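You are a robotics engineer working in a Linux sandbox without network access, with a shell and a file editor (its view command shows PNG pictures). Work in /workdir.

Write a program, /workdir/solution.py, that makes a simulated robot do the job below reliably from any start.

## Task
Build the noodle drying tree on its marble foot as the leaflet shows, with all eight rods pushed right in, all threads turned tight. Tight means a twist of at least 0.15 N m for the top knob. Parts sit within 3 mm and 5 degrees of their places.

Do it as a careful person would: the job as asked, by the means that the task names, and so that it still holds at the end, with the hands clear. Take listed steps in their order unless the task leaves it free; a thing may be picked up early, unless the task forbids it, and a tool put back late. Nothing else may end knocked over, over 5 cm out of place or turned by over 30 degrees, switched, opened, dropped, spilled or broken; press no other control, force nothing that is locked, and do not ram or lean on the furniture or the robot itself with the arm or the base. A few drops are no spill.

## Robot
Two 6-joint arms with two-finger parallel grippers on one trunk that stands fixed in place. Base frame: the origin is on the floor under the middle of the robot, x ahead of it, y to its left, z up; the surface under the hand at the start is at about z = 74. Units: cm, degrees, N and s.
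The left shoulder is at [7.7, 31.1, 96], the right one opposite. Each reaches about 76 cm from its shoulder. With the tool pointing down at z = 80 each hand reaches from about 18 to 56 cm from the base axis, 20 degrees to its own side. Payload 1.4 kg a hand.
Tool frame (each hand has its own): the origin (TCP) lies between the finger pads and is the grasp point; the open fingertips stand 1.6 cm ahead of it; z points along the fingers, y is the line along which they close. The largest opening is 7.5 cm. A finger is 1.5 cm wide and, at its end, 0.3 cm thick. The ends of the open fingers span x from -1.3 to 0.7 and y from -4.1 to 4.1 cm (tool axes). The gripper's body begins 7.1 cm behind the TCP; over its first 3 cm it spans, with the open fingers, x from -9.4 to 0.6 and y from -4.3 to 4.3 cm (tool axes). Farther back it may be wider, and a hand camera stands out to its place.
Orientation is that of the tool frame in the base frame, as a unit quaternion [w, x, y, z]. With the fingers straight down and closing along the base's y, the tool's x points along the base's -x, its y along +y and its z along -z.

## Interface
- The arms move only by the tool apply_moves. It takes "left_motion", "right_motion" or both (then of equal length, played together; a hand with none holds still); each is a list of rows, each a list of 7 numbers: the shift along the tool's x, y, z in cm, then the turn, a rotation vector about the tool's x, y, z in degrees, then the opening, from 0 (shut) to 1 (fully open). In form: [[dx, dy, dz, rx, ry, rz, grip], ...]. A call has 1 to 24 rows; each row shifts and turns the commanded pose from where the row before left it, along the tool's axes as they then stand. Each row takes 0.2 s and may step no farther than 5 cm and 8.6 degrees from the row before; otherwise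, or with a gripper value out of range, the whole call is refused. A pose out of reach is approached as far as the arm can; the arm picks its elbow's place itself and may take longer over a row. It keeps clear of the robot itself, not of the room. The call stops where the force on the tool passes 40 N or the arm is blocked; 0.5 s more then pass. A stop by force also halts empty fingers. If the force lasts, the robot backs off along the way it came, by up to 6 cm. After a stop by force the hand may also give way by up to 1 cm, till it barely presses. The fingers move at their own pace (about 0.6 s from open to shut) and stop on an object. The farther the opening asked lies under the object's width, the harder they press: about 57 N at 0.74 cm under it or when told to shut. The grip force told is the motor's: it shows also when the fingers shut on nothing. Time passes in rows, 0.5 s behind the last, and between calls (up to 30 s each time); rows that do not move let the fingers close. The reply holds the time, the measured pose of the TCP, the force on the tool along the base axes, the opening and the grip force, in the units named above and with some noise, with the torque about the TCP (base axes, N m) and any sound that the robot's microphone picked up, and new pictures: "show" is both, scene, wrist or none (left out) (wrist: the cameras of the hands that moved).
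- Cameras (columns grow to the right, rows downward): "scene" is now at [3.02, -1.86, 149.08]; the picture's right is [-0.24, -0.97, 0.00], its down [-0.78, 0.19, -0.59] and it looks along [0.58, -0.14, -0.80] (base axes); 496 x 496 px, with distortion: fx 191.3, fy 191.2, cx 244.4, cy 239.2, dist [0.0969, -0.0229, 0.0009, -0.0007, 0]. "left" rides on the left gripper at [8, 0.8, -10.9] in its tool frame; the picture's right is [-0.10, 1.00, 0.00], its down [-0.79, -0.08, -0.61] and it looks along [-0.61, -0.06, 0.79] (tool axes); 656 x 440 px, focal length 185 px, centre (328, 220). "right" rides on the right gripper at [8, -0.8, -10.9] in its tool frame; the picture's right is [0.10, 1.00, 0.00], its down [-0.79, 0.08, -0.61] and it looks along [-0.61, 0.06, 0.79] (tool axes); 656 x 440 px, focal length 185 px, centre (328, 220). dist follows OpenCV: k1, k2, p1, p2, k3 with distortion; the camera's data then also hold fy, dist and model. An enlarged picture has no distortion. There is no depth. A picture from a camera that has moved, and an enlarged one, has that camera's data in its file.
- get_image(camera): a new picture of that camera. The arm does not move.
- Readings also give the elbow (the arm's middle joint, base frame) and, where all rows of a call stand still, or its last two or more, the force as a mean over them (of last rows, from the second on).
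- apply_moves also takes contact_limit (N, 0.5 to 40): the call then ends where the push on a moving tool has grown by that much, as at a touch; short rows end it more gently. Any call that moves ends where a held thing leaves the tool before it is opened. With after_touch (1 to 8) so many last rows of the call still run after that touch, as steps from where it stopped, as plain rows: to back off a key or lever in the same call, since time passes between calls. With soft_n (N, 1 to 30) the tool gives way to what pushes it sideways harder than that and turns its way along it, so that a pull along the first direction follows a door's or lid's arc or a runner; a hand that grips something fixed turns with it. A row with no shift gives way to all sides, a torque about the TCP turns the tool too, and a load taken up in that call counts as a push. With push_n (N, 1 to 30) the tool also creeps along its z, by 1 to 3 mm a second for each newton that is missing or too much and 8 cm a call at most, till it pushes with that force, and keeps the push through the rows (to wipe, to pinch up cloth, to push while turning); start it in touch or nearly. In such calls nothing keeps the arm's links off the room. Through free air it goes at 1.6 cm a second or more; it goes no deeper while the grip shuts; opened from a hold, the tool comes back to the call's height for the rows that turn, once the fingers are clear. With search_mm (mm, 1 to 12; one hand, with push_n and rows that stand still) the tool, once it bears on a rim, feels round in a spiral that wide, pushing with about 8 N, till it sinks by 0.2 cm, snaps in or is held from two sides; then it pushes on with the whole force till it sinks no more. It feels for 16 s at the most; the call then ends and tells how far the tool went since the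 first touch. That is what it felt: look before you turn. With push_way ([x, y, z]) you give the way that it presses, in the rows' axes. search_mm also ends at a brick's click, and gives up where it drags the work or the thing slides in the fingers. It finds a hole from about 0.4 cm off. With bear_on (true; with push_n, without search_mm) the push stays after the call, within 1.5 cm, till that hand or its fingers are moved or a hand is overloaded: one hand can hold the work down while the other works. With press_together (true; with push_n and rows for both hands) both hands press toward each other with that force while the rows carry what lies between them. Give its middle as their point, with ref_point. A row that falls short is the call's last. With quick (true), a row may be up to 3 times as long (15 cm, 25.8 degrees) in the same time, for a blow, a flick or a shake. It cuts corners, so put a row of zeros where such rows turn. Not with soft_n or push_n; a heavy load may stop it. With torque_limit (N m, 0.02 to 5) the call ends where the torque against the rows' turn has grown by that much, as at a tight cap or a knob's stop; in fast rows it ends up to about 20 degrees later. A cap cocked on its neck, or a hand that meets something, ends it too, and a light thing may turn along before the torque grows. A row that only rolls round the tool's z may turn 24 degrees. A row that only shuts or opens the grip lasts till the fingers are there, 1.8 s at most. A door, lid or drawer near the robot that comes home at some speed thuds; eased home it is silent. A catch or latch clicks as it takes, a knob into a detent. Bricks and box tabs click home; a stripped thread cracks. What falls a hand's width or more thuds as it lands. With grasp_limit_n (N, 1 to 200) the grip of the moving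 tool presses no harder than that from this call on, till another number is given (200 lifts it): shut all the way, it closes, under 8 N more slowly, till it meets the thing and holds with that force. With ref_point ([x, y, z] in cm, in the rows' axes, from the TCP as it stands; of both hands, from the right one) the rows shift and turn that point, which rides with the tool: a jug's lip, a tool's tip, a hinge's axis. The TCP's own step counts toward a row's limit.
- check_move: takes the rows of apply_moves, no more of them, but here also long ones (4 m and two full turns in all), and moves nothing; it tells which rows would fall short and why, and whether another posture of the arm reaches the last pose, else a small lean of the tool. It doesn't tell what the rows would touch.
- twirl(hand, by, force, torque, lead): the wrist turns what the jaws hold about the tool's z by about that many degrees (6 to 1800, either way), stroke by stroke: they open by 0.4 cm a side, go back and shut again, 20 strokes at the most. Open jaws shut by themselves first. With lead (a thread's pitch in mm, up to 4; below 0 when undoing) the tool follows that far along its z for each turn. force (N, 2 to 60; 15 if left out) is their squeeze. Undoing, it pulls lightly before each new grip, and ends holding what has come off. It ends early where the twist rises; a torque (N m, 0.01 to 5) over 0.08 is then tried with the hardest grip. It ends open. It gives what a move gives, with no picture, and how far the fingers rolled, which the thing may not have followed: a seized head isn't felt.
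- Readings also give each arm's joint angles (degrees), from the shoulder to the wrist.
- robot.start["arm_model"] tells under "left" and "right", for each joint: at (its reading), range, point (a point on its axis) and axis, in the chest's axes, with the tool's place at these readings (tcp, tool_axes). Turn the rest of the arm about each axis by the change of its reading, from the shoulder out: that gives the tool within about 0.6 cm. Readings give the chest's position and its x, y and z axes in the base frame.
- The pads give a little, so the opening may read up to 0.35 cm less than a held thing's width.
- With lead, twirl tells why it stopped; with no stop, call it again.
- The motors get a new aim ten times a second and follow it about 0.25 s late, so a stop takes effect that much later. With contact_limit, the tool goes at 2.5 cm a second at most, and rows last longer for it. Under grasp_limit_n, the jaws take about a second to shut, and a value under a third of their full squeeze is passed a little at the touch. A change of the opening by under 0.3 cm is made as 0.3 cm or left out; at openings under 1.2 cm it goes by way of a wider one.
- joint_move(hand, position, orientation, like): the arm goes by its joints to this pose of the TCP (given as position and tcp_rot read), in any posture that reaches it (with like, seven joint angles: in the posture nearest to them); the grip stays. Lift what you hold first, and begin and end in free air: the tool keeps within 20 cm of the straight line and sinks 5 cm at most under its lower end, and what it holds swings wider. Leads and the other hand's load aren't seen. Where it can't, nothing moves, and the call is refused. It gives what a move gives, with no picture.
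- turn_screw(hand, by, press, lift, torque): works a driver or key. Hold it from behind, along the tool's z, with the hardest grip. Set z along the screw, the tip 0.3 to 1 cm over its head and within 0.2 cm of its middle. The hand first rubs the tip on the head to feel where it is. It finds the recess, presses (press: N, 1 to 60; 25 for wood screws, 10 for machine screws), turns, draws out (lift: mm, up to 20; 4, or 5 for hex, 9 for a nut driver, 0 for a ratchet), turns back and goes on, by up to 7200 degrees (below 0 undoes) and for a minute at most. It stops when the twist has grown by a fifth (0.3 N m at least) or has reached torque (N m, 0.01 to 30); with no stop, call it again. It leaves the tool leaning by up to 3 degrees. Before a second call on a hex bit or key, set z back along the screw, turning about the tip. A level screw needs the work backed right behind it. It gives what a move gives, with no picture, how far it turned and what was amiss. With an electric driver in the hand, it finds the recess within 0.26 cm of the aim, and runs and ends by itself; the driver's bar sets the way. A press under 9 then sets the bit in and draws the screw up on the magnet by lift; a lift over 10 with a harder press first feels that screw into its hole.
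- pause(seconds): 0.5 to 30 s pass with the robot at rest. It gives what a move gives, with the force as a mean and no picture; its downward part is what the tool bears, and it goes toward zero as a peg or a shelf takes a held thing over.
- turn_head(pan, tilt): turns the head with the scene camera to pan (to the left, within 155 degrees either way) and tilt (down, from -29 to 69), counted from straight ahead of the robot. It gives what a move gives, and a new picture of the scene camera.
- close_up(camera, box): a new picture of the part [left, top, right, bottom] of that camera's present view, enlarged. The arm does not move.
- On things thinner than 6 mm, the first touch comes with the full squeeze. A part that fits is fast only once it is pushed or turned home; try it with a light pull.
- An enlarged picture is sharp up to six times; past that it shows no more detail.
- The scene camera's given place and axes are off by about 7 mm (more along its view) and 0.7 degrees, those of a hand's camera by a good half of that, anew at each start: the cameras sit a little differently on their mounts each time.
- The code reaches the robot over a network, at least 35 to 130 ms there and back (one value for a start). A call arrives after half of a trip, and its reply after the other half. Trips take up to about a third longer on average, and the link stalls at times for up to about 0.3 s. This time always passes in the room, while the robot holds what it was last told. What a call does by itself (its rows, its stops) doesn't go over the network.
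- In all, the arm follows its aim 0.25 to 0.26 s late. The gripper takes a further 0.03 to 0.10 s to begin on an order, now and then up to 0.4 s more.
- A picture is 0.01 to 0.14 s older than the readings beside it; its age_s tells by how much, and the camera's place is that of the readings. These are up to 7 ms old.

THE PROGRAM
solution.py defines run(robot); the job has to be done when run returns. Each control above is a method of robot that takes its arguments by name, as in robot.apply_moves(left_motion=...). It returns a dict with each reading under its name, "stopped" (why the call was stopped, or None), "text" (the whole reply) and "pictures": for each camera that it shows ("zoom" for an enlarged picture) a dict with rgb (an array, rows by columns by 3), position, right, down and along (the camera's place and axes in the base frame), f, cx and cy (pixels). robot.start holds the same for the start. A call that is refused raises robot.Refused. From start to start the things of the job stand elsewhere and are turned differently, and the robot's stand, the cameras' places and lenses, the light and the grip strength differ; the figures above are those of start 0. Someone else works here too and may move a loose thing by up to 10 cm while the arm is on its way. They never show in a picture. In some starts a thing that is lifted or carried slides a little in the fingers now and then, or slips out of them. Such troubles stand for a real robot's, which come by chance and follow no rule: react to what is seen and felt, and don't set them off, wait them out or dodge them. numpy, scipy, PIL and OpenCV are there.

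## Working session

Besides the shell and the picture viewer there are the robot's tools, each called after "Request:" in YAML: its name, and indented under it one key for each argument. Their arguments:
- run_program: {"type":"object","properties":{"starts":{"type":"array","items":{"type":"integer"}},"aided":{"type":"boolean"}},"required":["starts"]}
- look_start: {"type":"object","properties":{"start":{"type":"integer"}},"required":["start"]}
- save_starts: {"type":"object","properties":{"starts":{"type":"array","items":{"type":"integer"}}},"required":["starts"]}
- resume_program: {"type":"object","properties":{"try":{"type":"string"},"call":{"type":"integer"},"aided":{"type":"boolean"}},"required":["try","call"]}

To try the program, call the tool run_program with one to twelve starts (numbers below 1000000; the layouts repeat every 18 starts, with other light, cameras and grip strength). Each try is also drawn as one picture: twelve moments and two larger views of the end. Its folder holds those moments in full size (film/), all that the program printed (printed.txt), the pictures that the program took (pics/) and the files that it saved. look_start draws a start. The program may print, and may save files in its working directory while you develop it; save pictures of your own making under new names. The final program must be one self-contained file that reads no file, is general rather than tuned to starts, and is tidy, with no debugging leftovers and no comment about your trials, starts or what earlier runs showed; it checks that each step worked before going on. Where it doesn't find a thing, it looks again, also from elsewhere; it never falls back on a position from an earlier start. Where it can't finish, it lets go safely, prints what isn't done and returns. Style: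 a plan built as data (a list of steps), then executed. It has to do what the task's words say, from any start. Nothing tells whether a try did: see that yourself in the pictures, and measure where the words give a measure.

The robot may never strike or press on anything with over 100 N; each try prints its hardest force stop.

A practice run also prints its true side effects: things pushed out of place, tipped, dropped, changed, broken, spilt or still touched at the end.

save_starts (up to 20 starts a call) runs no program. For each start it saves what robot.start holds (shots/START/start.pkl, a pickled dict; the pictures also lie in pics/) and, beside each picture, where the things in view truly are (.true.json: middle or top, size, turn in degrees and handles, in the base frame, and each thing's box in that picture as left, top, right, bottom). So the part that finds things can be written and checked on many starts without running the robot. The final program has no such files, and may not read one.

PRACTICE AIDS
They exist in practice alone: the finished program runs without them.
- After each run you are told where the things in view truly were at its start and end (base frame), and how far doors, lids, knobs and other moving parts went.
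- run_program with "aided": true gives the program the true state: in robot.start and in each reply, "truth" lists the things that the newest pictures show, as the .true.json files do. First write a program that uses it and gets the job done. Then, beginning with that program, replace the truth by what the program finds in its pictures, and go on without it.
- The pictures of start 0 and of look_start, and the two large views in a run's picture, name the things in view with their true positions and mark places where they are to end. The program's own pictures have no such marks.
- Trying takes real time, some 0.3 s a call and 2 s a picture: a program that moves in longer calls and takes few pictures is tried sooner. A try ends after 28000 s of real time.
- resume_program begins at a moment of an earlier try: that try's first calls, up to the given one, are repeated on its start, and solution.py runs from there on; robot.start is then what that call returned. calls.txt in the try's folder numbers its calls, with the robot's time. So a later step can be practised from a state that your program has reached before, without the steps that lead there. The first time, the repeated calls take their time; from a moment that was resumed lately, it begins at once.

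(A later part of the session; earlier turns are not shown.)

```bash
cd /workdir && cat src/d_kin.py src/e_belief.py src/f_plan.py
```

```text
# ---------------------------------------------------------------- the arms' kinematics

SIDE = {'left': 1, 'right': -1}
UPPER_ARM, FOREARM, WRIST, HAND = 26.4, (24.5, 6.0), 7.4, (16.63, 4.4)
JOINT_LOW = np.array([-148, -88, 2, -88, 2, -118.0])
JOINT_HIGH = np.array([173, 118, 175, 88, 178, 118.0])
TOOL_AXES = np.array([[0, 0, 1], [0, 1, 0], [-1, 0, 0.0]])
DOWN = np.diag([-1.0, 1.0, -1.0])


def arm_base(hand):
    return np.array([6.0, 30.0 * SIDE[hand], 96.0])


def joint_axes(hand):
    side = SIDE[hand]
    return np.array([-side * Z, Y, Y, Y, side * Z, -side * X])


@functools.cache
def joint_terms(hand):
    """Each joint's transform, as the terms that go with 1, the angle's sine and its versine."""
    terms = np.zeros((3, 6, 4, 4))
    places = [arm_base(hand), (2, 0, 0), (0, 0, UPPER_ARM), (FOREARM[0], 0, FOREARM[1]), WRIST * X, 0 * X]
    for k, (place, axis) in enumerate(zip(places, joint_axes(hand))):
        cross = np.cross(np.eye(3), axis)
        terms[0, k], terms[1, k, :3, :3], terms[2, k, :3, :3] = pose(place), cross, cross @ cross
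    return terms


def links(hand, q):
    """The frames after each of the six joints, and the tool's; q may hold rows of postures."""
    angles = np.radians(q - np.array([0, 0, 90, 0, 90, 0]))[..., None, None]
    fixed, sine, versine = joint_terms(hand)
    steps = np.moveaxis(fixed + np.sin(angles) * sine + (1 - np.cos(angles)) * versine, -3, 0)
    return list(itertools.accumulate([*steps, pose((HAND[0], 0, -HAND[1]), TOOL_AXES)], np.matmul))


def joints_for(hand, T):
    """Joint angles that put the tool at T; beyond the arm's length the elbow's goes negative."""
    side = SIDE[hand]
    wrist = apply(T, (-HAND[1], 0, -HAND[0])) - arm_base(hand)
    swing = heading(wrist)
    axes = rot(-swing * Z) @ T[:3, :3] @ TOOL_AXES.T
    pitch = wrap(np.degrees(np.arctan2(-axes[2, 0], axes[0, 0])) - 45) + 45
    yaw = np.degrees(np.arcsin(np.clip(axes[1, 0], -1, 1)))
    roll = np.degrees(np.arctan2(-axes[1, 2], axes[1, 1]))
    out = np.hypot(wrist[0], wrist[1]) - 2 - WRIST * np.cos(np.radians(pitch))
    up = wrist[2] + WRIST * np.sin(np.radians(pitch))
    span, fore = np.hypot(out, up), np.hypot(*FOREARM)
    bend = np.arccos(np.clip((span ** 2 - UPPER_ARM ** 2 - fore ** 2) / (2 * UPPER_ARM * fore), -1, 1))
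    shoulder = np.degrees(np.arctan2(out, up) - np.arctan2(fore * np.sin(bend),
                                                           UPPER_ARM + fore * np.cos(bend)))
    elbow = np.degrees(bend + np.arctan2(FOREARM[1], FOREARM[0]))
    elbow -= 20 * max(0.0, span - UPPER_ARM - fore)
    return np.array([-side * swing, shoulder, elbow, pitch - shoulder - elbow + 90,
                     90 + side * yaw, -side * roll])


def slack(q):
    """Degrees that the joints have to spare; elbow and wrist are to stay bent."""
    return float(min((q - JOINT_LOW).min(), (JOINT_HIGH - q).min(), (q[2] - 28) / 2,
                     q[4] - 12, 168 - q[4]))


def aimed(p, bearing=0.0, pitch=0.0, roll=0.0):
    """Tool pose at p: fingers down, raised by pitch toward the bearing, then rolled."""
    return pose(p, rot(Z * bearing) @ rot(-Y * pitch) @ DOWN @ rot(Z * roll))


def jacobian(hand, q, point):
    """Motion of a point that rides with the tool, in metres and radians, per radian of each joint."""
    frames = np.array(links(hand, q)[:6])
    axes = np.einsum('kij,kj->ki', frames[:, :3, :3], joint_axes(hand))
    return np.hstack([np.cross(axes, point - frames[:, :3, 3]) / 100, axes]).T
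# ---------------------------------------------------------------- what is known, and how well

LINK_MASSES = [(1, (0, 0, 13), 1.3), (2, (12, 0, 4), 1.0), (3, (4, 0, 2), 0.45),
               (4, (2, 0, 0), 0.4), (5, (8, 0, -1), 0.8)]
# An arm's errors: six joint offsets, the sag of four joints, its base's shift, and a nudge that holds only nearby.
ZEROS, SAG, FOOTING, LOCAL = slice(0, 6), slice(6, 10), slice(10, 13), slice(13, 19)
ARM_DOUBT = np.r_[0.7, 0.6, 0.7, 3.0, 2.2, 3.0, 0.03, 0.1, 0.15, 0.4, [0.17] * 3, [0.06] * 3, [0.16] * 3]
USUAL_SAG = np.array([0.03, 0.11, 0.35, 0.65])
WORK_SPOT = np.array([34.0, 0, -11])    # from the shoulder; there the errors of place about cancel


def mount(hand):
    """Where a hand's camera is meant to sit in the tool frame."""
    side = SIDE[hand]
    return frame((8, 0.8 * side, -10.9), (-0.6085, -0.0596 * side, 0.791), (-0.0975 * side, 0.995, 0))


def gravity_torques(hand, q):
    frames = np.array(links(hand, q)[:6])
    axes = np.einsum('kij,kj->ki', frames[:, :3, :3], joint_axes(hand))
    torques = np.zeros(6)
    for link, centre, mass in LINK_MASSES:
        levers = apply(frames[link], centre) - frames[:link + 1, :3, 3]
        torques[:link + 1] += (np.cross(levers, -0.0981 * mass * Z) * axes[:link + 1]).sum(axis=1)
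    return torques


def lever(arm):
    """Turns a nudge about one point into the same nudge about a point that far away."""
    matrix = np.eye(6)
    matrix[:3, 3:] = np.radians(np.cross(np.eye(3), arm).T)
    return matrix


def error_rates(hand, q, point):
    """The nudge of the tool about a point for a unit of each joint offset and each sag."""
    joints = jacobian(hand, q, point)
    joints[:3] *= np.radians(100)
    return np.hstack([joints, (joints * gravity_torques(hand, q))[:, 1:5]])


def usual_errors(hand):
    """Mean and covariance of an arm's errors before anything has been seen."""
    spot_at, mix = arm_base(hand) + WORK_SPOT, np.eye(len(ARM_DOUBT))
    mix[FOOTING, :SAG.stop] = -error_rates(hand, joints_for(hand, aimed(spot_at)), spot_at)[:3]
    return mix[:, SAG] @ USUAL_SAG, mix @ np.diag(ARM_DOUBT ** 2) @ mix.T


class Belief:
    """A Kalman filter over the arms' errors and the poses of cameras and things.

    Each pose is kept relative to a parent: the room, the head, a hand or another thing.
    """

    def __init__(self):
        self.values, self.slots, self.parents, self.cov = {}, {}, {}, np.zeros((0, 0))
        self.motors, self.head = {}, np.eye(4)
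        for hand in SIDE:
            self.put(hand, *usual_errors(hand))
            self.put(hand + ' camera', mount(hand), doubt(0.35, 0.3), hand)
        self.put('scene camera', np.eye(4), doubt((0.5, 0.5, 0.9), 0.5), 'head')

    def __getitem__(self, name):
        """The pose of something in the room."""
        if name is None or name == 'head':
            return self.head if name else np.eye(4)
        if name in SIDE:
            return nudged(links(name, self.joints(name))[-1], self.tool_error(name))
        return self[self.parents[name]] @ self.values[name]

    def joint_errors(self, hand, q):
        errors = self.values[hand]
        return errors[ZEROS] + np.r_[0, errors[SAG], 0] * gravity_torques(hand, q)

    def tool_error(self, hand):
        return self.values[hand][LOCAL] + np.r_[self.values[hand][FOOTING], 0, 0, 0]

    def joints(self, hand):
        return self.motors[hand] + self.joint_errors(hand, self.motors[hand])

    def motors_for(self, hand, T):
        """What the motors read when the tool truly is at T."""
        q = joints_for(hand, nudged(T, -self.tool_error(hand)))
        return q - self.joint_errors(hand, q - self.joint_errors(hand, q))

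    def moved(self, hand, motors):
        """Take in new motor readings; the farther the arm went, the less its local error holds."""
        kept = np.exp(-norm(motors - self.motors.get(hand, motors)) / 60)
        self.motors[hand] = motors
        local = np.arange(len(self.cov))[self.slots[hand]][LOCAL]
        self.values[hand][LOCAL] *= kept
        self.cov[local] *= kept
        self.cov[:, local] *= kept
        self.cov[local, local] += (1 - kept ** 2) * ARM_DOUBT[LOCAL] ** 2

    def put(self, name, value, cov, parent=None):
        """Enter something anew, unrelated to all else."""
        if name not in self.slots:
            self.slots[name] = slice(len(self.cov), len(self.cov) + len(cov))
            self.cov = np.pad(self.cov, (0, len(cov)))
        slot = self.slots[name]
        self.cov[slot], self.cov[:, slot] = 0, 0
        self.values[name], self.parents[name], self.cov[slot, slot] = value, parent, cov

    def loosen(self, name, cov):
        """Allow for a thing having moved; cov is given in the room's axes."""
        slot, back = self.slots[name], twice(self[self.parents[name]]).T
        self.cov[slot, slot] += back @ cov @ back.T

    def rates(self, name, point):
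        """The nudge about a point that something undergoes for a unit of each unknown."""
        rates = np.zeros((6, len(self.cov)))
        while name in self.slots:
            carry = lever(point - self[name][:3, 3])
            if name in SIDE:
                joints = error_rates(name, self.joints(name), point - self.tool_error(name)[:3])
                rates[:, self.slots[name]] = np.hstack([joints, np.eye(6, 3), carry])
            else:
                rates[:, self.slots[name]] = carry @ twice(self[self.parents[name]])
            name = self.parents[name]
        return rates

    def between(self, name, other):
        point = self[name][:3, 3]
        return self.rates(name, point) - self.rates(other, point)

    def doubt(self, name, other=None):
        """Covariance of where something is in relation to something else."""
        rates = self.between(name, other)
        return rates @ self.cov @ rates.T + doubt(0.002, 0.01)

    def attach(self, name, parent):
        """From now on a thing goes with a new parent."""
        change = np.eye(len(self.cov))
        change[self.slots[name]] = twice(self[parent]).T @ self.between(name, parent)
        self.cov = change @ self.cov @ change.T
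        self.values[name], self.parents[name] = inv(self[parent]) @ self[name], parent

    def relate(self, name, other, T, information, noise=0.0):
        """Take in that something is at T, supposing that the other is where it is believed to be."""
        rates, miss = self.between(name, other), offset(T, self[name])
        shared = self.cov @ rates.T
        gain = shared @ information @ np.linalg.inv(np.eye(6) + (rates @ shared + noise) @ information)
        step = gain @ miss
        self.cov -= gain @ shared.T
        self.cov = (self.cov + self.cov.T) / 2
        for key, value in self.values.items():
            part = step[self.slots[key]]
            self.values[key] = nudged(value, part) if value.ndim == 2 else value + part
# ---------------------------------------------------------------- room for the arms

ARM_SOLIDS = [(1, block((-4.5, 4.5), (-5.5, 5.5), (0, 31))), (2, block((-4, 28), (-4.5, 4.5), (0.5, 10.5))),
              (3, block((-4, 11), (-4.5, 4.5), (-4, 7.5)))]
CAMERA_SOLIDS = [block((6.6, 10), (-2.2, 2.2), (-14, -10.6)), block((-2, 7), (-1.4, 1.4), (-13, -11.8))]


def surface_points(solids, spacing=1.0):
    """Points along the lines between each solid's corners."""
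    points = []
    for solid in solids:
        for a, b in itertools.combinations(solid.points, 2):
            points.append(np.linspace(a, b, 2 + int(norm(b - a) / spacing)))
    points = np.vstack(points)
    return points[np.unique((points / (0.7 * spacing)).round(), axis=0, return_index=True)[1]]


def grid(xs, ys, zs):
    return np.stack(np.meshgrid(xs, ys, zs), axis=-1).reshape(-1, 3)


# The plate under the arms and the head's mast, with the margin that the arms keep from them.
TRUNK = np.vstack([grid([16.9], np.arange(-44, 44.1, 0.5), [78.7, 82.3, 86.0]),
                   grid(np.arange(-6, 16, 2.0), np.arange(-44, 45, 2.0), [86.0]),
                   grid([-1.5], [-3.0, 0, 3.0], np.arange(88, 150, 2.0))])
LINK_RADIUS = 5.0


@functools.cache
def part_points(kind):
    if kind == 'leaflet':
        a, b, _, d = SHAPES[kind].solids[0].points[:4]
        return a + grid(np.linspace(0, 1, 22), np.linspace(0, 1, 30), [0])[:, :2] @ [b - a, d - a]
    return surface_points(SHAPES[kind].solids[1 if 'board' in kind else 0:], 1.5 if kind == 'foot' else 0.6)


@dataclass
class Room:
    """What an arm has to keep clear of: points, and slabs given as (pose of the top, half sizes)."""
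    points: np.ndarray
    slabs: list

    def height(self, points):
        """For each row of points, how far the nearest is from the table and the slabs."""
        least = points[..., 2] - TABLE
        for top, halves in self.slabs:
            local = apply(inv(top), points)
            beside = (np.abs(local[..., :2]) - halves).max(axis=-1)
            least = np.minimum(least, np.maximum(local[..., 2], beside))
        return least.min(axis=-1)

    def drop(self, points):
        """How far some points may sink till one rests on the table or well inside a slab."""
        least = points[:, 2].min() - TABLE
        for top, halves in self.slabs:
            local = apply(inv(top), points)
            over = np.all(np.abs(local[:, :2]) + 0.8 * (min(halves) > 3) < halves, axis=1)
            least = local[over, 2].min(initial=least)
        return least


class Body:
    """An arm with its hand at one opening and what it holds, as convex pieces.

    The fingers' distances count so many times as much as those of the rest.
    """

    def __init__(self, hand, gap, load=None, fingers=1.0):
        *tips, palm, wrist = gripper_shape(round(gap, 1)).solids
        if load is not None:
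            kind, grip = load
            tips.append(Convex(apply(grip, SHAPES[kind].corners())))
        self.hand = hand
        self.groups = [(6, tips, fingers), (6, [palm, wrist] + CAMERA_SOLIDS, 1.0)]
        self.groups += [(link, [solid], 1.0) for link, solid in ARM_SOLIDS]
        self.corners = [np.vstack([solid.points for solid in solids]) for _, solids, _ in self.groups]

    def clearances(self, postures, room, enough=4.0):
        frames, least = links(self.hand, np.asarray(postures)), np.full(len(postures), enough)
        for (link, solids, weight), corners in zip(self.groups, self.corners):
            axes, places = frames[link][:, :3, :3], frames[link][:, :3, 3]
            if link == 6:
                world = corners @ axes.transpose(0, 2, 1) + places[:, None]
                least = np.minimum(least, weight * room.height(world))
                for a, b in (frames[0][:, :3, 3] - 10 * Z, frames[0][:, :3, 3]), (frames[1][:, :3, 3], frames[2][:, :3, 3]):
                    least = np.minimum(least, from_segments(world, a, b) - LINK_RADIUS)
            low, high = corners.min(axis=0), corners.max(axis=0)
            middles, radius = axes @ (low + high) / 2 + places, norm(high - low) / 2 + enough
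            points = room.points[within(room.points, middles.min(axis=0), middles.max(axis=0), radius)]
            rows, columns = np.nonzero(cdist(middles, points) < radius)
            local = np.einsum('ki,kij->kj', points[columns] - places[rows], axes[rows])
            for solid in solids:
                near = within(local, solid.low, solid.high, enough / weight)
                np.minimum.at(least, rows[near], weight * solid.distance(local[near]))
        return least

    def clearance(self, q, room):
        return float(self.clearances([q], room)[0])

    def points(self, q):
        frames = links(self.hand, q)
        return np.vstack([apply(frames[link], surface_points(solids, 2.0)) for link, solids, _ in self.groups])


def within(points, low, high, margin):
    return np.all((points > low - margin) & (points < high + margin), axis=1)


def from_segments(points, a, b):
    """For each row of points, how far the nearest is from that row's segment."""
    points, run = points - a[:, None], (b - a)[:, None]
    share = np.clip((points * run).sum(axis=-1, keepdims=True) / (run ** 2).sum(axis=-1, keepdims=True), 0, 1)
    return np.linalg.norm(points - share * run, axis=-1).min(axis=1)


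def joint_steps(a, b, degrees):
    travel = np.abs(b - a) @ (1.6, 1.4, 1.2, 0.8, 0.7, 0.5)
    return np.linspace(a, b, 2 + int(travel / degrees))[1:]


def route(body, start, goal, room):
    """Corners of a free way in joint space, as wide of everything as may be; or None."""
    ends = np.array([start, goal])
    at_ends = body.clearances(ends, room) - 0.15

    def free(margin, a, b):
        postures = joint_steps(a, b, 2.5)
        needed = np.minimum((at_ends + 0.02 * margin * cdist(postures, ends, 'cityblock')).min(axis=1), margin)
        return all((body.clearances(postures[k::4], room, margin) >= needed[k::4]).all()
                   for k in (3, 1, 0, 2) if k < len(postures))

    for margin, tries in ((2.5, 250), (1.6, 500), (0.9, 1500)):
        way = grown_way(body.hand, start, goal, functools.partial(free, margin), tries)
        if way is not None:
            return straightened(way, functools.partial(free, margin))
    return None


def grown_way(hand, start, goal, free, tries):
    """Grow trees of free steps from both ends till they meet; lifts and retreats are tried first."""
    if free(start, goal):
        return [start, goal]
    rng = np.random.default_rng(1)
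    low = np.maximum(np.minimum(start, goal) - (25, 35, 35, 45, 45, 60), JOINT_LOW + (6, 6, 20, 6, 12, 6))
    high = np.minimum(np.maximum(start, goal) + (25, 15, 25, 35, 45, 60), JOINT_HIGH - (6, 6, 8, 6, 12, 6))
    trees = [[[start]], [[goal]]]
    for k in range(tries):
        own, other = trees[k % 2], trees[1 - k % 2]
        if k < 8 or k % 6 < 2:
            branch = own[rng.integers(len(own))]
            T = links(hand, branch[-1])[-1]
            away = rng.uniform(0, 8) * Z - rng.uniform(0, 6) * T[:3, 2] + rng.normal(0, min(k / 10, 3), 3)
            q = np.clip(joints_for(hand, pose(away) @ T), low, high)
        else:
            target = rng.uniform(low, high)
            branch = min(own, key=lambda way: norm(way[-1] - target))
            q = branch[-1] + (target - branch[-1]) * min(1, rng.uniform(8, 45) / norm(target - branch[-1]))
        if free(branch[-1], q):
            own.append(branch + [q])
            meeting = min(other, key=lambda way: norm(way[-1] - q))
            if free(q, meeting[-1]):
                way = own[-1] + meeting[::-1]
                return way[::-1] if k % 2 else way
    return None


def straightened(way, free):
    for _ in range(3):
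        way = [way[0]] + [q for a, b in zip(way, way[1:]) for q in ((a + b) / 2, b)]
        kept, k = [way[0]], 0
        while k < len(way) - 1:
            k = next(j for j in range(len(way) - 1, k, -1) if j == k + 1 or free(way[k], way[j]))
            kept.append(way[k])
        way = kept
    return way
```

```bash
cd /workdir && cat src/g_arm.py src/h_cell.py src/i_watch.py
```

```text
# ---------------------------------------------------------------- moving an arm

BASE_PLAY = 0.1
STIFFNESS = np.array([80, 80, 80, 10, 10, 10.0])
FRICTION = np.array([0.07, 0.33, 0.14, 0.15, 0.17, 0.27])


class Trouble(Exception):
    """A step did not work out."""


class Missing(Trouble):
    """A thing is nowhere to be found, or cannot be reached."""


class Lost(Trouble):
    """A part is not where it was believed to be."""

    def __init__(self, name, text):
        super().__init__(text)
        self.name = name


class Arm:
    """One arm, moved by true tool poses; it makes up for its joints' friction and give."""

    def __init__(self, cell, hand):
        self.cell, self.hand, self.belief = cell, hand, cell.belief
        self.camera = hand + ' camera'
        self.opening, self.play, self.held = 1.0, 0.0, None
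        self.drift, self.bias = np.zeros(6), np.zeros(6)
        self.motors = self.command = None

    def read(self, reply):
        w, *xyz = reply[self.hand + '_tcp_rot']
        self.reading = pose(reply[self.hand + '_position'], Rotation.from_quat([*xyz, w]).as_matrix())
        self.gap = reply[self.hand + '_finger_gap']
        self.force, self.torque = (np.array(reply[self.hand + key]) for key in ('_wrist_force', '_ft_torque'))
        motors = joints_for(self.hand, self.reading)
        if self.command is None:
            self.command = self.reading
        else:
            self.play = float(np.clip(self.play - (motors - self.motors)[0], -BASE_PLAY, BASE_PLAY))
        self.motors = motors
        self.belief.moved(self.hand, motors + np.eye(6)[0] * self.play)

    @property
    def tool(self):
        return self.belief[self.hand]

    @property
    def joints(self):
        return joints_for(self.hand, self.tool)

    @property
    def grip(self):
        """Where the held thing is in the tool frame."""
        return self.belief.values[self.held]

    def body(self):
        load = (kind_of(self.held), self.grip) if self.held else None
        return Body(self.hand, max(self.gap, self.opening * OPEN), load)

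    def spare(self, T):
        """Degrees that the motors have to spare with the tool truly at T."""
        errors = self.belief.values[self.hand]
        return slack(joints_for(self.hand, pose(-errors[FOOTING]) @ T) - errors[ZEROS] - (0, 0.5, 0.6, 0.3, 0, 0))

    def give(self, T, load, point):
        """How far the joints give way when the tool exerts a force and a torque at a point."""
        rates = jacobian(self.hand, joints_for(self.hand, T), apply(T, point))
        return np.degrees(rates.T @ np.r_[load, 0, 0, 0][:6] / STIFFNESS)

    def commands(self, poses, load=(0, 0, 0), point=(0, 0, 0)):
        """The commands under which the tool goes through these poses while it exerts a load."""
        commands, last = [], self.belief.motors[self.hand]
        for T in poses:
            q = self.belief.motors_for(self.hand, T)
            self.drift, last = np.clip(self.drift + (q - last) / 0.12, -1, 1), q
            lead = self.bias + (FRICTION + np.eye(6)[0] * BASE_PLAY) * self.drift
            commands.append(links(self.hand, q + lead + self.give(T, load, point))[-1])
        return commands

    def rows(self, commands, step=3.5, degrees=8.0):
        """Rows that lead the command through these poses, on straight lines between them."""
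        rows = []
        for goal in commands:
            d = offset(goal, self.command)
            count = int(max(norm(d[:3]) / step, norm(d[3:]) / degrees)) + 1
            marks = [nudged(self.command, d * k / count) for k in range(count + 1)]
            for a, b in zip(marks, marks[1:]):
                D = inv(a) @ b
                rows.append([*map(float, D[:3, 3]), *map(float, rotvec(D)), self.opening])
            self.command = goal
        return rows

    def drive(self, commands, step=3.5, degrees=8.0, **options):
        rows = self.rows(commands, step, degrees)
        for k in range(0, len(rows), 24):
            reply = self.cell.call('apply_moves', **{self.hand + '_motion': rows[k:k + 24]}, **options)
            if reply['stopped']:
                self.command, self.bias = self.reading, np.zeros(6)
                break
        if self.held and self.gap < HOLDING[kind_of(self.held)].width - 0.6:
            name = self.release(None)
            raise Lost(name, f'the {name} slipped out of the fingers')
        return reply

    def release(self, parent):
        """Note that the held part now goes with something else."""
        name, self.held = self.held, None
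        self.belief.attach(name, parent)
        return name

    def move(self, *poses, load=(0, 0, 0), point=(0, 0, 0), **options):
        return self.drive(self.commands(poses, load, point), **options)

    def glide(self, T, step=1.5, **options):
        """Go to T on a straight line."""
        start, d = self.tool, offset(T, self.tool)
        count = int(max(norm(d[:3]) / step, norm(d[3:]) / 6)) + 1
        return self.move(*(nudged(start, d * (k + 1) / count) for k in range(count)), **options)

    def learn(self, T):
        """In free air, what a move to T fell short by is added to the next ones."""
        short = self.belief.motors_for(self.hand, T) - self.belief.motors[self.hand]
        self.bias = np.clip(self.bias + 0.4 * short, -2, 2)

    def settle(self, T, point=(0, 0, 0), within=0.1, tries=4):
        """In free air, bring a point of the tool to where T puts it."""
        for _ in range(tries):
            d = offset(T @ pose(point), self.tool @ pose(point))
            if norm(d[:3]) < within and norm(d[3:]) < 0.4 + 3 * within:
                break
            self.glide(T)
            self.learn(T)

    def set_gap(self, gap, **options):
        self.opening = float(np.clip(gap / OPEN, 0, 1))
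        return self.drive([self.command], **options)

    def travel(self, T):
        """Go to T on a way that keeps clear of everything known."""
        way = route(self.body(), self.joints, joints_for(self.hand, T), self.cell.room(self))
        if way is None:
            raise Trouble(f'no free way for the {self.hand} arm')
        poses = [self.tool]
        for a, b in zip(way, way[1:]):
            fine = [links(self.hand, q)[-1] for q in joint_steps(a, b, 1.0)]
            for this, following in zip(fine, fine[1:] + [None]):
                d = offset(following, poses[-1]) if following is not None else np.full(6, np.inf)
                if norm(d[:3]) > 3.3 or norm(d[3:]) > 7.5:
                    poses.append(this)
        reply = self.move(*poses[1:], step=4.5, degrees=8.5)
        if reply['stopped'] or norm(offset(T, self.tool)[:3]) > 2.5:
            raise Trouble(f'the {self.hand} arm was held up: {reply["stopped"]}')
        self.learn(T)
# ---------------------------------------------------------------- the robot and its cameras

SHARP_ZOOM = 6


def stated_camera(picture):
    return frame(picture['position'], picture['along'], np.array(picture['right'], float))


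class Cell:
    """The robot together with what it knows of the things around it."""

    def __init__(self, robot):
        self.robot, self.belief = robot, Belief()
        self.arms = {hand: Arm(self, hand) for hand in SIDE}
        self.found, self.unsure, self.furniture, self.table = [], set(), TRUNK, None
        self.tried = {}    # for each part, the grasps with which it has been taken or missed
        self.lenses = {name + ' camera': picture for name, picture in robot.start['pictures'].items()}
        self.belief.head = stated_camera(self.lenses['scene camera'])
        for arm in self.arms.values():
            arm.read(robot.start)

    def call(self, control, **arguments):
        reply = getattr(self.robot, control)(**arguments)
        if 'left_position' in reply:
            for arm in self.arms.values():
                arm.read(reply)
        return reply

    def other(self, arm):
        return next(a for a in self.arms.values() if a is not arm)

    def enter(self, name, T, cov):
        if name not in self.found:
            self.found.append(name)
        self.belief.put(name, T, cov)

    def forget(self, name):
        self.found = [other for other in self.found if other != name]

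    def knows(self, name):
        return name is None or name in SIDE or (name in self.found and self.knows(self.belief.parents[name]))

    @property
    def things(self):
        return [name for name in self.found if self.knows(name)]

    def room(self, arm=None, moved=None):
        """All that an arm may run into; without an arm, all that stands on the table.

        moved gives other poses to suppose for some things, or None to suppose them gone.
        """
        poses = {name: self.belief[name] for name in self.things if self.belief.parents[name] not in SIDE}
        poses = {name: T for name, T in (poses | (moved or {})).items() if T is not None}
        points = [apply(T, part_points(kind_of(name))) for name, T in poses.items()]
        if arm:
            points.append(self.other(arm).body().points(self.other(arm).joints))
        slabs = [(T @ top, halves) for name, T in poses.items() for top, halves in shape_of(name).slabs]
        return Room(np.vstack([self.furniture, *points]), slabs)

    def screens(self, camera, skip=()):
        """What may hide a thing from a camera, and by how much to widen it."""
        screens = [(shape_of(name), self.belief[name], -0.3 if 'board' in name else 0.08)
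                   for name in self.things if name not in skip]
        for arm in self.arms.values():
            if arm.hand not in skip:
                screens.append((gripper_shape(round(arm.gap, 1)), arm.tool, 0.12 if arm.camera == camera else 0.4))
        return screens + [(PLATE, np.eye(4), 0.2)]

    def pixels(self, camera, points):
        """Where points show in a camera's plain picture, and that picture's size."""
        lens = self.lenses[camera]
        view, (k1, k2) = View(lens, self.belief[camera]), lens.get('dist', (0, 0))[:2]
        pixels = view.project(points) - view.centre
        r2 = np.minimum(((pixels / view.f) ** 2).sum(axis=1, keepdims=True), 2.5)
        return view.centre + pixels * (1 + k1 * r2 + k2 * r2 ** 2), view.size

    def zoom(self, camera, low, high):
        box = [int(round(v)) for v in (*low, *high)]
        picture = self.call('close_up', camera=camera.split()[0], box=box)['pictures']['zoom']
        return View(picture, self.belief[camera], camera)

    def snap(self, camera, points, margin=1.0):
        """An enlarged picture that takes in these points and a margin around them."""
        pixels, size = self.pixels(camera, points)
        border = margin * self.lenses[camera]['f'] / cdist(points, [self.belief[camera][:3, 3]]).min()
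        low, high = np.clip([pixels.min(axis=0) - border, pixels.max(axis=0) + border], 0, size)
        half = size * np.clip(((high - low) / size).max(), 1 / SHARP_ZOOM, 1) / 2
        middle = np.clip((low + high) / 2, half, size - half)
        return self.zoom(camera, middle - half, middle + half)

    def prepare(self, view, name):
        """Bring a picture's camera, and what may hide a thing in it, up to date."""
        view.camera, view.screens = self.belief[view.name] @ view.bend, self.screens(view.name, [name])

    def measure(self, view, name, near=None, least=0.4):
        """Fit a thing in a picture just taken and, if it is there, take that in.

        near is a pose with its doubt to start from, where the belief is too vague for that.
        """
        prior, cov = near or (self.belief[name], 2 * self.belief.doubt(name, view.name) + doubt(0.02, 0.1))
        self.prepare(view, name)
        fit = locate(view, shape_of(name), prior, cov)
        self.note(view, name, fit, prior)
        if fit.support < least or fit.count < 12:
            return False
        noise = self.sight_noise(view, name, fit.pose)
        self.belief.relate(name, view.name, unbiased(fit, prior, cov).pose, fit.information, noise)
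        return True

    def measure_others(self, view, name):
        """Take in whatever else lies on the table and shows well in a picture of a thing."""
        for other in self.things:
            if other not in (name, 'leaflet') and self.belief.parents[other] is None:
                self.prepare(view, other)
                points = view.visible(shape_of(other), self.belief[other])[0]
                if len(points) > (20 if other in STANDING else 90):
                    self.measure(view, other, least=0.65)

    @staticmethod
    def sight_noise(view, name, T):
        """What a fit can be off by because the drawn shape is not quite the real one."""
        seen = apply(T, view.visible(shape_of(name), T)[0])
        middle, size = seen.mean(axis=0), norm(np.ptp(seen, axis=0))
        sight = middle - view.camera[:3, 3]
        carry = lever(T[:3, 3] - middle)
        noise = doubt((0.012, 0.012, 0.012 + 0.04 * norm(sight) / size), 0.05 + 1.2 / size, frame(middle, sight))
        return carry @ noise @ carry.T

    def look(self, camera, *names, points=None, margin=1.5, least=0.4):
        """Take one picture of some things, or of these points of them; tell which were there."""
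        if points is None:
            points = np.vstack([apply(self.belief[name], shape_of(name).corners()) for name in names])
        view = self.snap(camera, points, margin)
        return [name for name in names if self.measure(view, name, least=least)]

    def calibrate_hand(self, arm):
        """Find how a hand's camera sits on its mount from where the open fingers show."""
        tips = np.array([(0.6, y, z) for y in (-5.5, 5.5) for z in (-3.5, 1.6)])
        view, tool = self.snap(arm.camera, apply(arm.tool, tips)), arm.tool
        cov = self.belief.doubt(arm.hand, arm.camera)
        fit = locate(view, gripper_shape(round(arm.gap, 1)), tool, cov)
        if fit.support > 0.6:
            noise = doubt((0.04, 0.01, 0.06), 0.3, tool)
            self.belief.relate(arm.hand, arm.camera, unbiased(fit, tool, cov).pose, fit.information, noise)
        return fit.support > 0.6

    def note_search(self, plan, sharp, name, mark, T):
        pass

    def note(self, view, name, fit, prior):
        pass
# ---------------------------------------------------------------- looking with a free hand

def rest_pose(hand):
    bearing = 65 * SIDE[hand]
    return aimed(arm_base(hand) + level(bearing) * 29 + 2 * Z, bearing, 15)


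def rest(arm):
    if norm(offset(rest_pose(arm.hand), arm.tool)[:3]) > 3:
        arm.travel(rest_pose(arm.hand))


def vantages(arm, point, distances):
    """Tool poses from which the hand's camera has the point in view, clear of the fingers."""
    camera, bearing = mount(arm.hand)[:3, 3], heading(point - arm_base(arm.hand))
    for distance, pitch, swing, aside in itertools.product(
            distances, range(0, 91, 15), range(-75, 76, 15), (0, -28, 28)):
        ahead = camera + distance * rot(X * aside) @ rot(Y * -14) @ Z
        yield aimed(point, bearing + swing, pitch) @ pose(-ahead)


def watch(cell, arm, points, dislike, skip=(), distances=(24, 31), stay=0.3):
    """Bring a free hand to where its camera sees the points; dislike prices a line of sight."""
    middle, screens = points.mean(axis=0), cell.screens(None, [*skip, arm.hand])
    body, room, choices = arm.body(), cell.room(arm), []
    for k, T in enumerate([arm.tool, *vantages(arm, middle, distances)]):
        if arm.spare(T) > 3:
            eye = View(cell.lenses[arm.camera], T @ cell.belief.values[arm.camera])
            if eye.inside(eye.project(points), 25).all():
                sight = middle - eye.camera[:3, 3]
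                cost = dislike(unit(sight)) + norm(sight) / 25 + 2.5 * np.exp(-(arm.spare(T) - 2) / 7)
                choices.append((cost - stay * (k == 0), k, T, eye.camera[:3, 3]))
    best = (np.inf, None, None)
    for cost, k, T, eye in sorted(choices, key=lambda c: c[:2]):
        if cost < best[0] and body.clearance(joints_for(arm.hand, T), room) > (2.5 if k else 1.5):
            hidden = np.zeros(len(points), bool)
            for shape, place, grow in screens + [(gripper_shape(round(arm.gap, 1)), T, 0.1)]:
                hidden |= shape.hides(place, points, eye, grow + 0.3)
            best = min(best, (cost + 3 * hidden.mean(), k, T), key=lambda c: c[0])
    if best[1]:
        arm.travel(best[2])
    return best[1] is not None


def across(axis, other):
    """Prices a line of sight that is to run across another and a little against an axis."""
    return lambda sight: 2 * (sight @ unit(other)) ** 2 + 2 * (sight @ axis + 0.25) ** 2


def along(direction):
    return lambda sight: 3 * (1 - sight @ unit(direction))
```

```bash
cd /workdir && cat src/i_xfind.py src/j_hold.py src/k_skills.py
```

```text
# ---------------------------------------------------------------- finding things on the table

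PARTS = ('stick', 'red hub', 'dark hub', 'knob', 'post', 'spacer')
RODS = tuple(f'rod {k + 1}' for k in range(len(RACK)))
REACHED = np.array([(14, -76), (80, 58)])
BLIND_SPOT = np.array([20, -30, TABLE])    # the plate hides the table's near edge from the head
LEAST_MARK = {'rod': 0.45, 'post board': 0.45, 'post': 0.5}


def scene_from_above(cell):
    """All of the table that the arms reach, from the scene camera's enlarged pictures."""
    for arm in cell.arms.values():
        rest(arm)
    points = grid(np.arange(14, 72, 2.0), np.arange(-76, 60, 2.0), [TABLE + 1])
    pixels, size = cell.pixels('scene camera', points)
    pixels, side = pixels[within(pixels, 0, size, 0)], size[0] // SHARP_ZOOM + 1
    tiles = np.unique((pixels - pixels.min(axis=0)) // (side - 9), axis=0)
    lows = np.clip(pixels.min(axis=0) + tiles * (side - 9) - 4, 0, size - side).astype(int)
    return view_from_above([cell.zoom('scene camera', low, low + side) for low in lows], *REACHED)


def take_in(cell, view, name, T):
    """Enter a thing that shows at T in a picture."""
    kind, standing = kind_of(name), name in STANDING
    if standing:
        height = TABLE - shape_of(name).corners()[:, 2].min()
        level_pose = frame((*T[:2, 3], height), Z, T[:3, 0])
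        cell.enter(name, level_pose, doubt((5, 5, 0.05), (0.1, 0.1, 20)))
    else:
        drop = cell.room().drop(apply(T, part_points(kind)))
        drop, height = (drop, 0.15) if abs(drop) < 0.8 else (0, 0.6)
        cell.enter(name, shift(z=-drop) @ T, lying_doubt(kind, T, 5, height, tilt_doubt(kind, T), 20))
    if not cell.measure(view, name, (T, lying_doubt(kind, T, 0.1, 0.4, tilt_doubt(kind, T) / 2, 1)), 0.2):
        cell.enter(name, T, lying_doubt(kind, T, 0.7, 0.5, tilt_doubt(kind, T), 4))


def spot(cell, plan, name, allowed=None, sharp=None):
    """Search a view from above for a thing, and enter it if it is there."""
    kind, guesses = kind_of(name), [cell.belief[name]] if sharp and cell.knows(name) else []
    cell.forget(name)
    for view in filter(None, (plan, sharp)):
        cell.prepare(view, name)
    for other in set(cell.things) - plan.crossed:
        cross_out(plan, other, cell.belief[other])
        plan.crossed.add(other)
    if allowed is None:
        places = plan.at_level(np.indices(plan.size)[:, ::8, ::8].T, TABLE)
        allowed = cv2.resize(np.uint8(cell.table.distance(places) < -2.5), plan.size) > 0
    mark, T = search(plan, kind, allowed, cell.room(), sharp, guesses)
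    cell.note_search(plan, sharp, name, mark, T)
    if mark < LEAST_MARK.get(kind, 0.55):
        return False
    take_in(cell, sharp or plan, name, T @ turn(Z, 180) if kind == 'post board' and T[0, 1] < 0 else T)
    cell.unsure.add(name)
    return True


def note_clutter(cell, plan, top):
    """Big things on the table that are no part of the job are kept clear of as well."""
    rest_of = top & ~plan.tint('green') & ~plan.blanked
    for name in cell.things:
        rest_of &= ~footprint(plan, name, cell.belief[name], 2 * int(SCALE))
    rest_of = cv2.morphologyEx(np.uint8(rest_of), cv2.MORPH_OPEN, np.ones((int(9 * SCALE),) * 2))
    rest_of = cv2.dilate(rest_of, np.ones((int(5 * SCALE),) * 2)) > 0
    stride = int(2 * SCALE)
    places = plan.at_level(np.argwhere(rest_of[::stride, ::stride])[:, ::-1] * stride, TABLE)
    cell.furniture = np.vstack([TRUNK, places + 2 * Z, places + 5 * Z])
    plan.blank(rest_of)


def survey(cell):
    """Find the table, the foot, the boards, the leaflet and the parts with the scene camera."""
    plan = scene_from_above(cell)
    top = table_top(plan)
    if top.mean() < 0.2:
        raise Trouble('the table was not found')
    rim = plan.at_level(cv2.convexHull(np.argwhere(top[::4, ::4])[:, ::-1].astype(np.int32))[:, 0] * 4, TABLE)
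    behind_plate = PLATE.hides(np.eye(4), rim * (1, 0, 1) - X / 2, plan.camera[:3, 3], 0.2)
    rim = np.vstack([rim, rim[behind_plate] - 6 * X])
    cell.table = Convex(np.vstack([rim - 50 * Z, rim + 50 * Z]))
    for name in STANDING:
        spot(cell, plan, name, top)
    note_clutter(cell, plan, top)
    for name, slot in zip(RODS, RACK if cell.knows('rod board') else ()):
        cell.prepare(plan, name)
        _, mark, T = sighting(plan, 'rod', cell.belief['rod board'] @ slot)
        if mark > 0.33:
            take_in(cell, plan, name, frame(T[:3, 3], T[:3, 2], Z))
    for name in PARTS:
        spot(cell, plan, name)


def scan(cell, name, middle, radius):
    """Search the table around a place with a hand's camera."""
    points = middle + grid((-radius, radius), (-radius, radius), [0])
    for arm in sorted(cell.arms.values(), key=lambda a: norm(arm_base(a.hand) - middle)):
        if not arm.held:
            rest(cell.other(arm))
            if watch(cell, arm, np.vstack([points, [middle] * 4]), along(-Z), skip=[name], stay=0):
                view = cell.snap(arm.camera, points)
                cell.measure_others(view, name)
                plan = view_from_above([view], middle[:2] - radius - 4, middle[:2] + radius + 4)
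                return spot(cell, plan, name, sharp=view)
    return False


def inspect(cell, name):
    """Look closely at how a thing lies; tell whether it is there."""
    shape = shape_of(name)
    radius = np.linalg.norm(shape.corners() - shape.middle, axis=1).max()
    if scan(cell, name, apply(cell.belief[name], shape.middle), 0.8 * radius + 3):
        cell.unsure.discard(name)
        return True
    cell.forget(name)
    return False


def find(cell, name):
    """Make sure of where a thing is; if need be, look for it all over the table with the hands."""
    last = apply(cell.belief[name], shape_of(name).middle) if name in cell.belief.values else BLIND_SPOT
    if cell.knows(name) and (name not in cell.unsure or inspect(cell, name)):
        return
    if spot(cell, scene_from_above(cell), name) and inspect(cell, name):
        return
    if scan(cell, name, np.r_[last[:2], TABLE + 1], 13) and inspect(cell, name):
        return
    places = grid((20, 37, 54), np.arange(-56, 57, 16), [TABLE + 1])
    for place in sorted(places, key=lambda p: norm(p - last) + 15 * (p[0] > 20)):
        if cell.table.distance(place) < 0 and scan(cell, name, place, 11) and inspect(cell, name):
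            return
    raise Missing(f'the {name} was not found')


def calibrate(cell, arm):
    """Learn the errors of an arm and its camera by looking at the foot from three sides."""
    rest(cell.other(arm))
    cell.calibrate_hand(arm)
    bearing, seen = heading(cell.belief['foot'][:3, 3] - arm_base(arm.hand)), []
    for swing, dip in ((0, 75), (45, 45), (-45, 45)):
        corners = apply(cell.belief['foot'], shape_of('foot').corners())
        watch(cell, arm, corners, along(rot(Z * (bearing + swing)) @ rot(Y * dip) @ X), skip=['foot'], stay=0)
        seen += cell.look(arm.camera, 'foot')
    if len(seen) < 2:
        raise Lost('foot', 'the foot is not where it was')
    cell.unsure.discard('foot')
# ---------------------------------------------------------------- ways to hold a part

@dataclass
class Holding:
    """How a kind of part may be held: lean from its axis, height on it, depth short of the TCP."""
    width: float
    leans: tuple
    heights: tuple
    depths: tuple
    turns: int = 4
    length: float = 0.0    # given where either end may be up

    def twins(self, flips=True):
        """The moves that leave the part looking the same."""
        twins = [turn(Z, 360 * k / self.turns) for k in range(self.turns)]
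        if self.length and flips:
            twins += [S @ shift(z=self.length) @ turn(Y, 180) for S in twins]
        return twins


UPRIGHT_LEANS = (35, 25, 15, 45, 55, 65, 80, 95, 110, 125, 0, -15, -30, -45, -60, -75, -90, -110)
LONG_LEANS = (65, 58, 75, 85, 95, 105, 120, -60, -80, -100, -120)
HUB_HOLDING = Holding(6.0, (35, 25, 15, 45, 55, 70, 90, 0, -15, -30), (1.7,), (0.2, 0.6, 1.0), length=HUB_HEIGHT)
HOLDING = {
    'stick': Holding(1.0, LONG_LEANS, (8, 7, 9.5, 11), (0.7, 1.0, 1.3)),
    'post': Holding(2.4, LONG_LEANS, (9, 8, 10.5, 12, 13.5), (0.7, 1.0)),
    'dark hub': HUB_HOLDING, 'red hub': HUB_HOLDING,
    'spacer': Holding(2.6, UPRIGHT_LEANS[:-2], (2.0,), (0.2, 0.6, 1.0), length=SPACER_HEIGHT),
    'knob': Holding(3.25, UPRIGHT_LEANS, (2.1,), (0.0, 0.4, 0.8), turns=24),
    'rod': Holding(1.0, (75, 60, 90, 105, 118, -75, -60, -95), (7.5, 6, 9.5), (0.7, 1.25), 24, ROD_LENGTH),
}
HOVER, RETREAT = 5.0, 3.5


def above(T, distance):
    """A tool pose drawn away from the table, halfway between straight up and straight back."""
    return pose(distance * unit(Z - T[:3, 2])) @ T


def gap_for(name):
    return min(OPEN, HOLDING[kind_of(name)].width + 1.6)


@functools.cache
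def grasps_of(kind):
    """Tool poses in a part's frame, each with a cost; the first of each list is liked best."""
    holding, grasps = HOLDING[kind], []
    palm = gripper_shape(OPEN).solids[-2:] + CAMERA_SOLIDS
    for lean, height, depth in itertools.product(holding.leans, holding.heights, holding.depths):
        cost = min(abs(lean - holding.leans[0]) / 60, 0.9) + abs(height - holding.heights[0]) / 8
        grasp = shift(z=height) @ aimed((0, 0, 0), 0, lean) @ shift(z=-depth)
        if min(solid.distance(apply(inv(grasp), part_points(kind))).min() for solid in palm) > 0.3:
            grasps.append((cost + abs(depth - holding.depths[0]) / 2, grasp))
    return grasps


class Reach:
    """What the ways of handling one part cost one arm, with the other arm out of the way."""

    def __init__(self, cell, arm, name, moved=None):
        self.arm, self.name, self.holding = arm, name, HOLDING[kind_of(name)]
        self.body, self.room = Body(arm.hand, gap_for(name), fingers=2.5), cell.room(moved={name: None, **(moved or {})})
        self.tried = [grasp for hand, grasp in cell.tried.get(name, ()) if hand == arm.hand]

    def cheapest(self, choices, limit=np.inf):
        """Of (cost, tool poses, label) choices, the one that costs least, as (cost, label)."""
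        priced = []
        for cost, poses, label in choices:
            spare = self.arm.spare(poses[0])
            spare = min(spare, *map(self.arm.spare, poses[1:])) if spare > 2 else spare
            if spare > 2:
                priced.append((cost + 2.5 * np.exp(-(spare - 2) / 7), poses, label))
        best = (limit, None)
        for cost, poses, label in sorted(priced, key=lambda c: c[0]):
            if cost < best[0]:
                clearance = self.body.clearances([joints_for(self.arm.hand, T) for T in poses], self.room).min()
                cost += 2.5 * np.exp(-(clearance - 0.5) / 0.7) if clearance > 0.5 else np.inf
                best = (cost, label) if cost < best[0] else best
        return best if best[1] is not None else (np.inf, None)

    def taking(self, place, grasp, limit=np.inf):
        """The best twin for taking the part at a place, or setting it down there, with a grasp."""
        poses = [(place @ S @ grasp, S) for S in self.holding.twins()]
        return self.cheapest([(2 * abs(T[2, 1]), [T, above(T, HOVER)], S) for T, S in poses
                              if T[2, 2] < 0.1 and abs(T[2, 1]) < 0.45], limit)

    def fitting(self, seat, stroke, grasp):
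        """The best twin for fitting the part so held into its seat, and for drawing the hand back."""
        lifted = seat @ shift(z=stroke + 2.5)
        return self.cheapest([(0.0, [lifted @ S @ grasp, seat @ S @ grasp, seat @ S @ grasp @ shift(z=-RETREAT)], S)
                              for S in self.holding.twins(flips=False)])

    def grasps(self, price):
        """The grasps for which a price is finite, with that added to their cost; those tried before cost more."""
        priced = [(cost + price(grasp)[0] + 0.8 * sum(angle(grasp[:3, 2], old[:3, 2]) < 8 for old in self.tried), grasp)
                  for cost, grasp in grasps_of(kind_of(self.name))]
        return sorted((g for g in priced if np.isfinite(g[0])), key=lambda g: g[0])

    def choose(self, place, grasps):
        """Of some priced grasps, the one that best suits a place as well."""
        best = Choice(np.inf)
        for cost, grasp in grasps:
            taking, twin = self.taking(place, grasp, best.cost - cost) if cost < best.cost else (np.inf, None)
            if twin is not None:
                best = Choice(cost + taking, self.arm, self.name, place @ twin, grasp)
        return best


@dataclass(order=True)
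class Choice:
    """An arm, the pose of a part on the table and the grasp with which it is held there."""
    cost: float
    arm: Arm = field(default=None, compare=False)
    name: str = field(default=None, compare=False)
    place: np.ndarray = field(default=None, compare=False)
    grasp: np.ndarray = field(default=None, compare=False)


class Errand:
    """The grasps with which a kind of part can go into a seat, supposing that some things have moved."""

    def __init__(self, cell, name, seat, stroke, moved=None):
        self.cell, self.moved = cell, moved
        reaches = [Reach(cell, arm, name, moved) for arm in cell.arms.values()]
        self.grasps = {reach.arm: reach.grasps(functools.partial(reach.fitting, seat, stroke)) for reach in reaches}

    def choose(self, name, place):
        return min(Reach(self.cell, arm, name, self.moved).choose(place, grasps) for arm, grasps in self.grasps.items())


def resting_turns(kind):
    """The ways in which a kind of part may be set down."""
    upright = [] if kind in ('stick', 'post', 'rod') else [0] if kind == 'knob' else [0, 30, 60]
    lying = [] if 'hub' in kind or kind == 'knob' else range(0, 180 if HOLDING[kind].length else 360, 30)
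    return [rot(Z * way) for way in upright] + [rot(Z * way) @ rot(Y * 90) for way in lying]


def free_places(cell, name, near):
    """Poses in which a part may be set down, well clear of all else; those near a point come first."""
    kind, room = kind_of(name), cell.room(moved={name: None})
    shape, things, kept = SHAPES[kind], KDTree(room.points[:, :2]), []

    def is_free(T):
        points = apply(T, part_points(kind))
        for top, halves in room.slabs:
            beside = (np.abs(apply(inv(top), points)[:, :2]) - halves).max(axis=1)
            if beside.min() < 1.5 and (beside.max() > -1.5 or min(halves) < 9):
                return False
        return cell.table.distance(points).max() < -6.5 and things.query(points[:, :2])[0].min() > 3.5

    for spot_at in sorted(grid(np.arange(24, 57, 2.0), np.arange(-50, 51, 2.0), [TABLE]), key=lambda p: norm(p - near)):
        if len(kept) < 12 and all(norm(spot_at - other) > 6 for other in kept):
            places = list(filter(is_free, (pose(spot_at, R) @ pose(-shape.middle) for R in resting_turns(kind))))
            kept += [spot_at] * bool(places)
            yield from (shift(z=-room.drop(apply(T, shape.corners()))) @ T for T in places)
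# ---------------------------------------------------------------- taking parts and setting them down

def rename_axes(belief, name, T):
    """Describe a symmetric part by T, another of its equal frames."""
    slot, before = belief.slots[name], belief.values[name]
    belief.values[name] = before @ inv(belief[name]) @ T
    change = np.eye(len(belief.cov))
    change[slot, slot] = lever(belief.values[name][:3, 3] - before[:3, 3])
    belief.cov = change @ belief.cov @ change.T


def close_on(arm, name, squeeze=200):
    """Shut the fingers, and make sure that they hold the part."""
    arm.set_gap(0, grasp_limit_n=squeeze)
    width = HOLDING[kind_of(name)].width
    if not width - 0.5 < arm.gap < width + 0.25:
        arm.set_gap(gap_for(name))
        arm.glide(arm.tool @ shift(z=-RETREAT))
        raise Lost(name, f'the fingers missed the {name}')


def grip_part(arm, name):
    """Shut the fingers on a part; the pads centre it and square it to themselves."""
    close_on(arm, name)
    belief, arm.held = arm.belief, name
    belief.attach(name, arm.hand)
    belief.loosen(name, doubt((0.08, 0.3, 0.08), (3, 1, 3), arm.tool))
    grip = arm.grip
    along_part = -grip[:3, 3] @ grip[:3, 2]
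    axis = grip[:3, 2] * (1, 0, 1)
    side = grip[:3, 0] if HOLDING[kind_of(name)].turns > 4 else np.cross(Y, axis) * np.sign(grip[1, 1])
    squared = frame(apply(grip, (0, 0, along_part)) * (1, 0, 1), axis, side) @ shift(z=-along_part)
    carry = lever(arm.tool[:3, 3] - belief[name][:3, 3])
    information = carry.T @ firmness((np.inf, 0.02, np.inf), (0.3, np.inf, 0.3), arm.tool) @ carry
    belief.relate(name, arm.hand, arm.tool @ squared, information)


def take(cell, choice):
    """Pick a part up in the chosen way."""
    belief, arm, name, grasp = cell.belief, choice.arm, choice.name, choice.grasp
    cell.tried.setdefault(name, []).append((arm.hand, grasp))
    rename_axes(belief, name, choice.place)
    rest(cell.other(arm))
    arm.opening = gap_for(name) / OPEN
    for go, height in ((arm.travel, HOVER), (arm.glide, 2.0)):
        go(above(belief[name] @ grasp, height))
        if not cell.look(arm.camera, name, least=0.5):
            belief.loosen(name, lying_doubt(kind_of(name), belief[name], 0.7, 0.2, 1.5, 4))
            if not cell.look(arm.camera, name, least=0.6):
                raise Lost(name, f'the {name} is not where it was')
    arm.settle(above(belief[name] @ grasp, 2.0), within=0.15)
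    arm.glide(belief[name] @ grasp, step=1.0)
    grip_part(arm, name)
    arm.glide(above(arm.tool, HOVER))


def set_down(cell, arm, place):
    """Put the held part on the table at a pose."""
    rest(cell.other(arm))
    arm.travel(above(place @ inv(arm.grip), HOVER))
    arm.glide(shift(z=0.6) @ place @ inv(arm.grip))
    arm.glide(shift(z=-0.15) @ place @ inv(arm.grip), step=0.15)
    name = arm.release(None)
    arm.set_gap(gap_for(name))
    arm.glide(above(arm.tool, HOVER))
    cell.unsure.add(name)


def put_away(cell, arm):
    """Set the held part down wherever that is easiest."""
    reach, places = Reach(cell, arm, arm.held), free_places(cell, arm.held, arm.tool[:3, 3])
    best = min((reach.choose(place, [(0, inv(arm.grip))]) for place in places), default=Choice(np.inf))
    if best.arm is None:
        raise Trouble(f'there is no place to set the {arm.held} down')
    set_down(cell, arm, best.place)


def relay(cell, name, price):
    """Move a part to a free place for which a price is low; tell whether there was a way to."""
    reaches = [Reach(cell, arm, name) for arm in cell.arms.values()]
    here, best = cell.belief[name], (np.inf, None)
    grasps = [reach.grasps(functools.partial(reach.taking, here)) for reach in reaches]
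    for place in free_places(cell, name, here[:3, 3]) if any(grasps) else ():
        first = min(reach.choose(place, some) for reach, some in zip(reaches, grasps))
        if first.cost < best[0]:
            best = min(best, (first.cost + price(place), first), key=lambda b: b[0])
        if best[0] < 4:
            break
    if first := best[1]:
        take(cell, Reach(cell, first.arm, name).choose(here, [(0, first.grasp)]))
        set_down(cell, first.arm, first.place)
    return bool(first)


def rearrange(cell, name, errand):
    """Lay a part so that it suits an errand; if it is hemmed in, move the nearest other part away first."""
    own = KDTree(apply(cell.belief[name], part_points(kind_of(name))))

    def distance(other, place):
        return own.query(apply(place, part_points(kind_of(other))))[0].min()

    if relay(cell, name, lambda place: errand.choose(name, place).cost):
        return
    others = [other for other in PARTS + RODS if other != name and cell.knows(other) and not cell.belief.parents[other]]
    for gap, other in sorted((distance(other, cell.belief[other]), other) for other in others):
        if gap < 10:
            find(cell, other)
            if relay(cell, other, lambda place: 0 if distance(other, place) > 12 else np.inf):
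                return
    raise Missing(f'the {name} lies where it cannot be taken')


def loose_parts(cell, kind):
    """The parts of a kind that may be taken next, made sure of; one that has strayed comes first."""
    names = [name for name in PARTS + RODS if kind_of(name) == kind and not cell.belief.parents.get(name)]
    for name in names:
        if cell.knows(name) and name in cell.unsure and inspect(cell, name):
            return [name]
    if not any(map(cell.knows, names)):
        find(cell, names[0])
    return list(filter(cell.knows, names))


def way_to_take(cell, kind, seat, stroke, moved=None):
    """Choose a part and a grasp that will serve to fit it, laying things out anew where there is none."""
    for _ in range(4):
        names = loose_parts(cell, kind)
        errand = Errand(cell, names[0], seat(), stroke, moved)
        choices = [errand.choose(name, cell.belief[name]) for name in names]
        if min(choices).arm:
            return min(choices, key=lambda c: c.cost - 0.02 * norm(c.place[:3, 3] - arm_base('right')) if c.arm else np.inf)
        rearrange(cell, names[0], errand)
    raise Missing(f'the {kind} could not be taken so that it fits')
```

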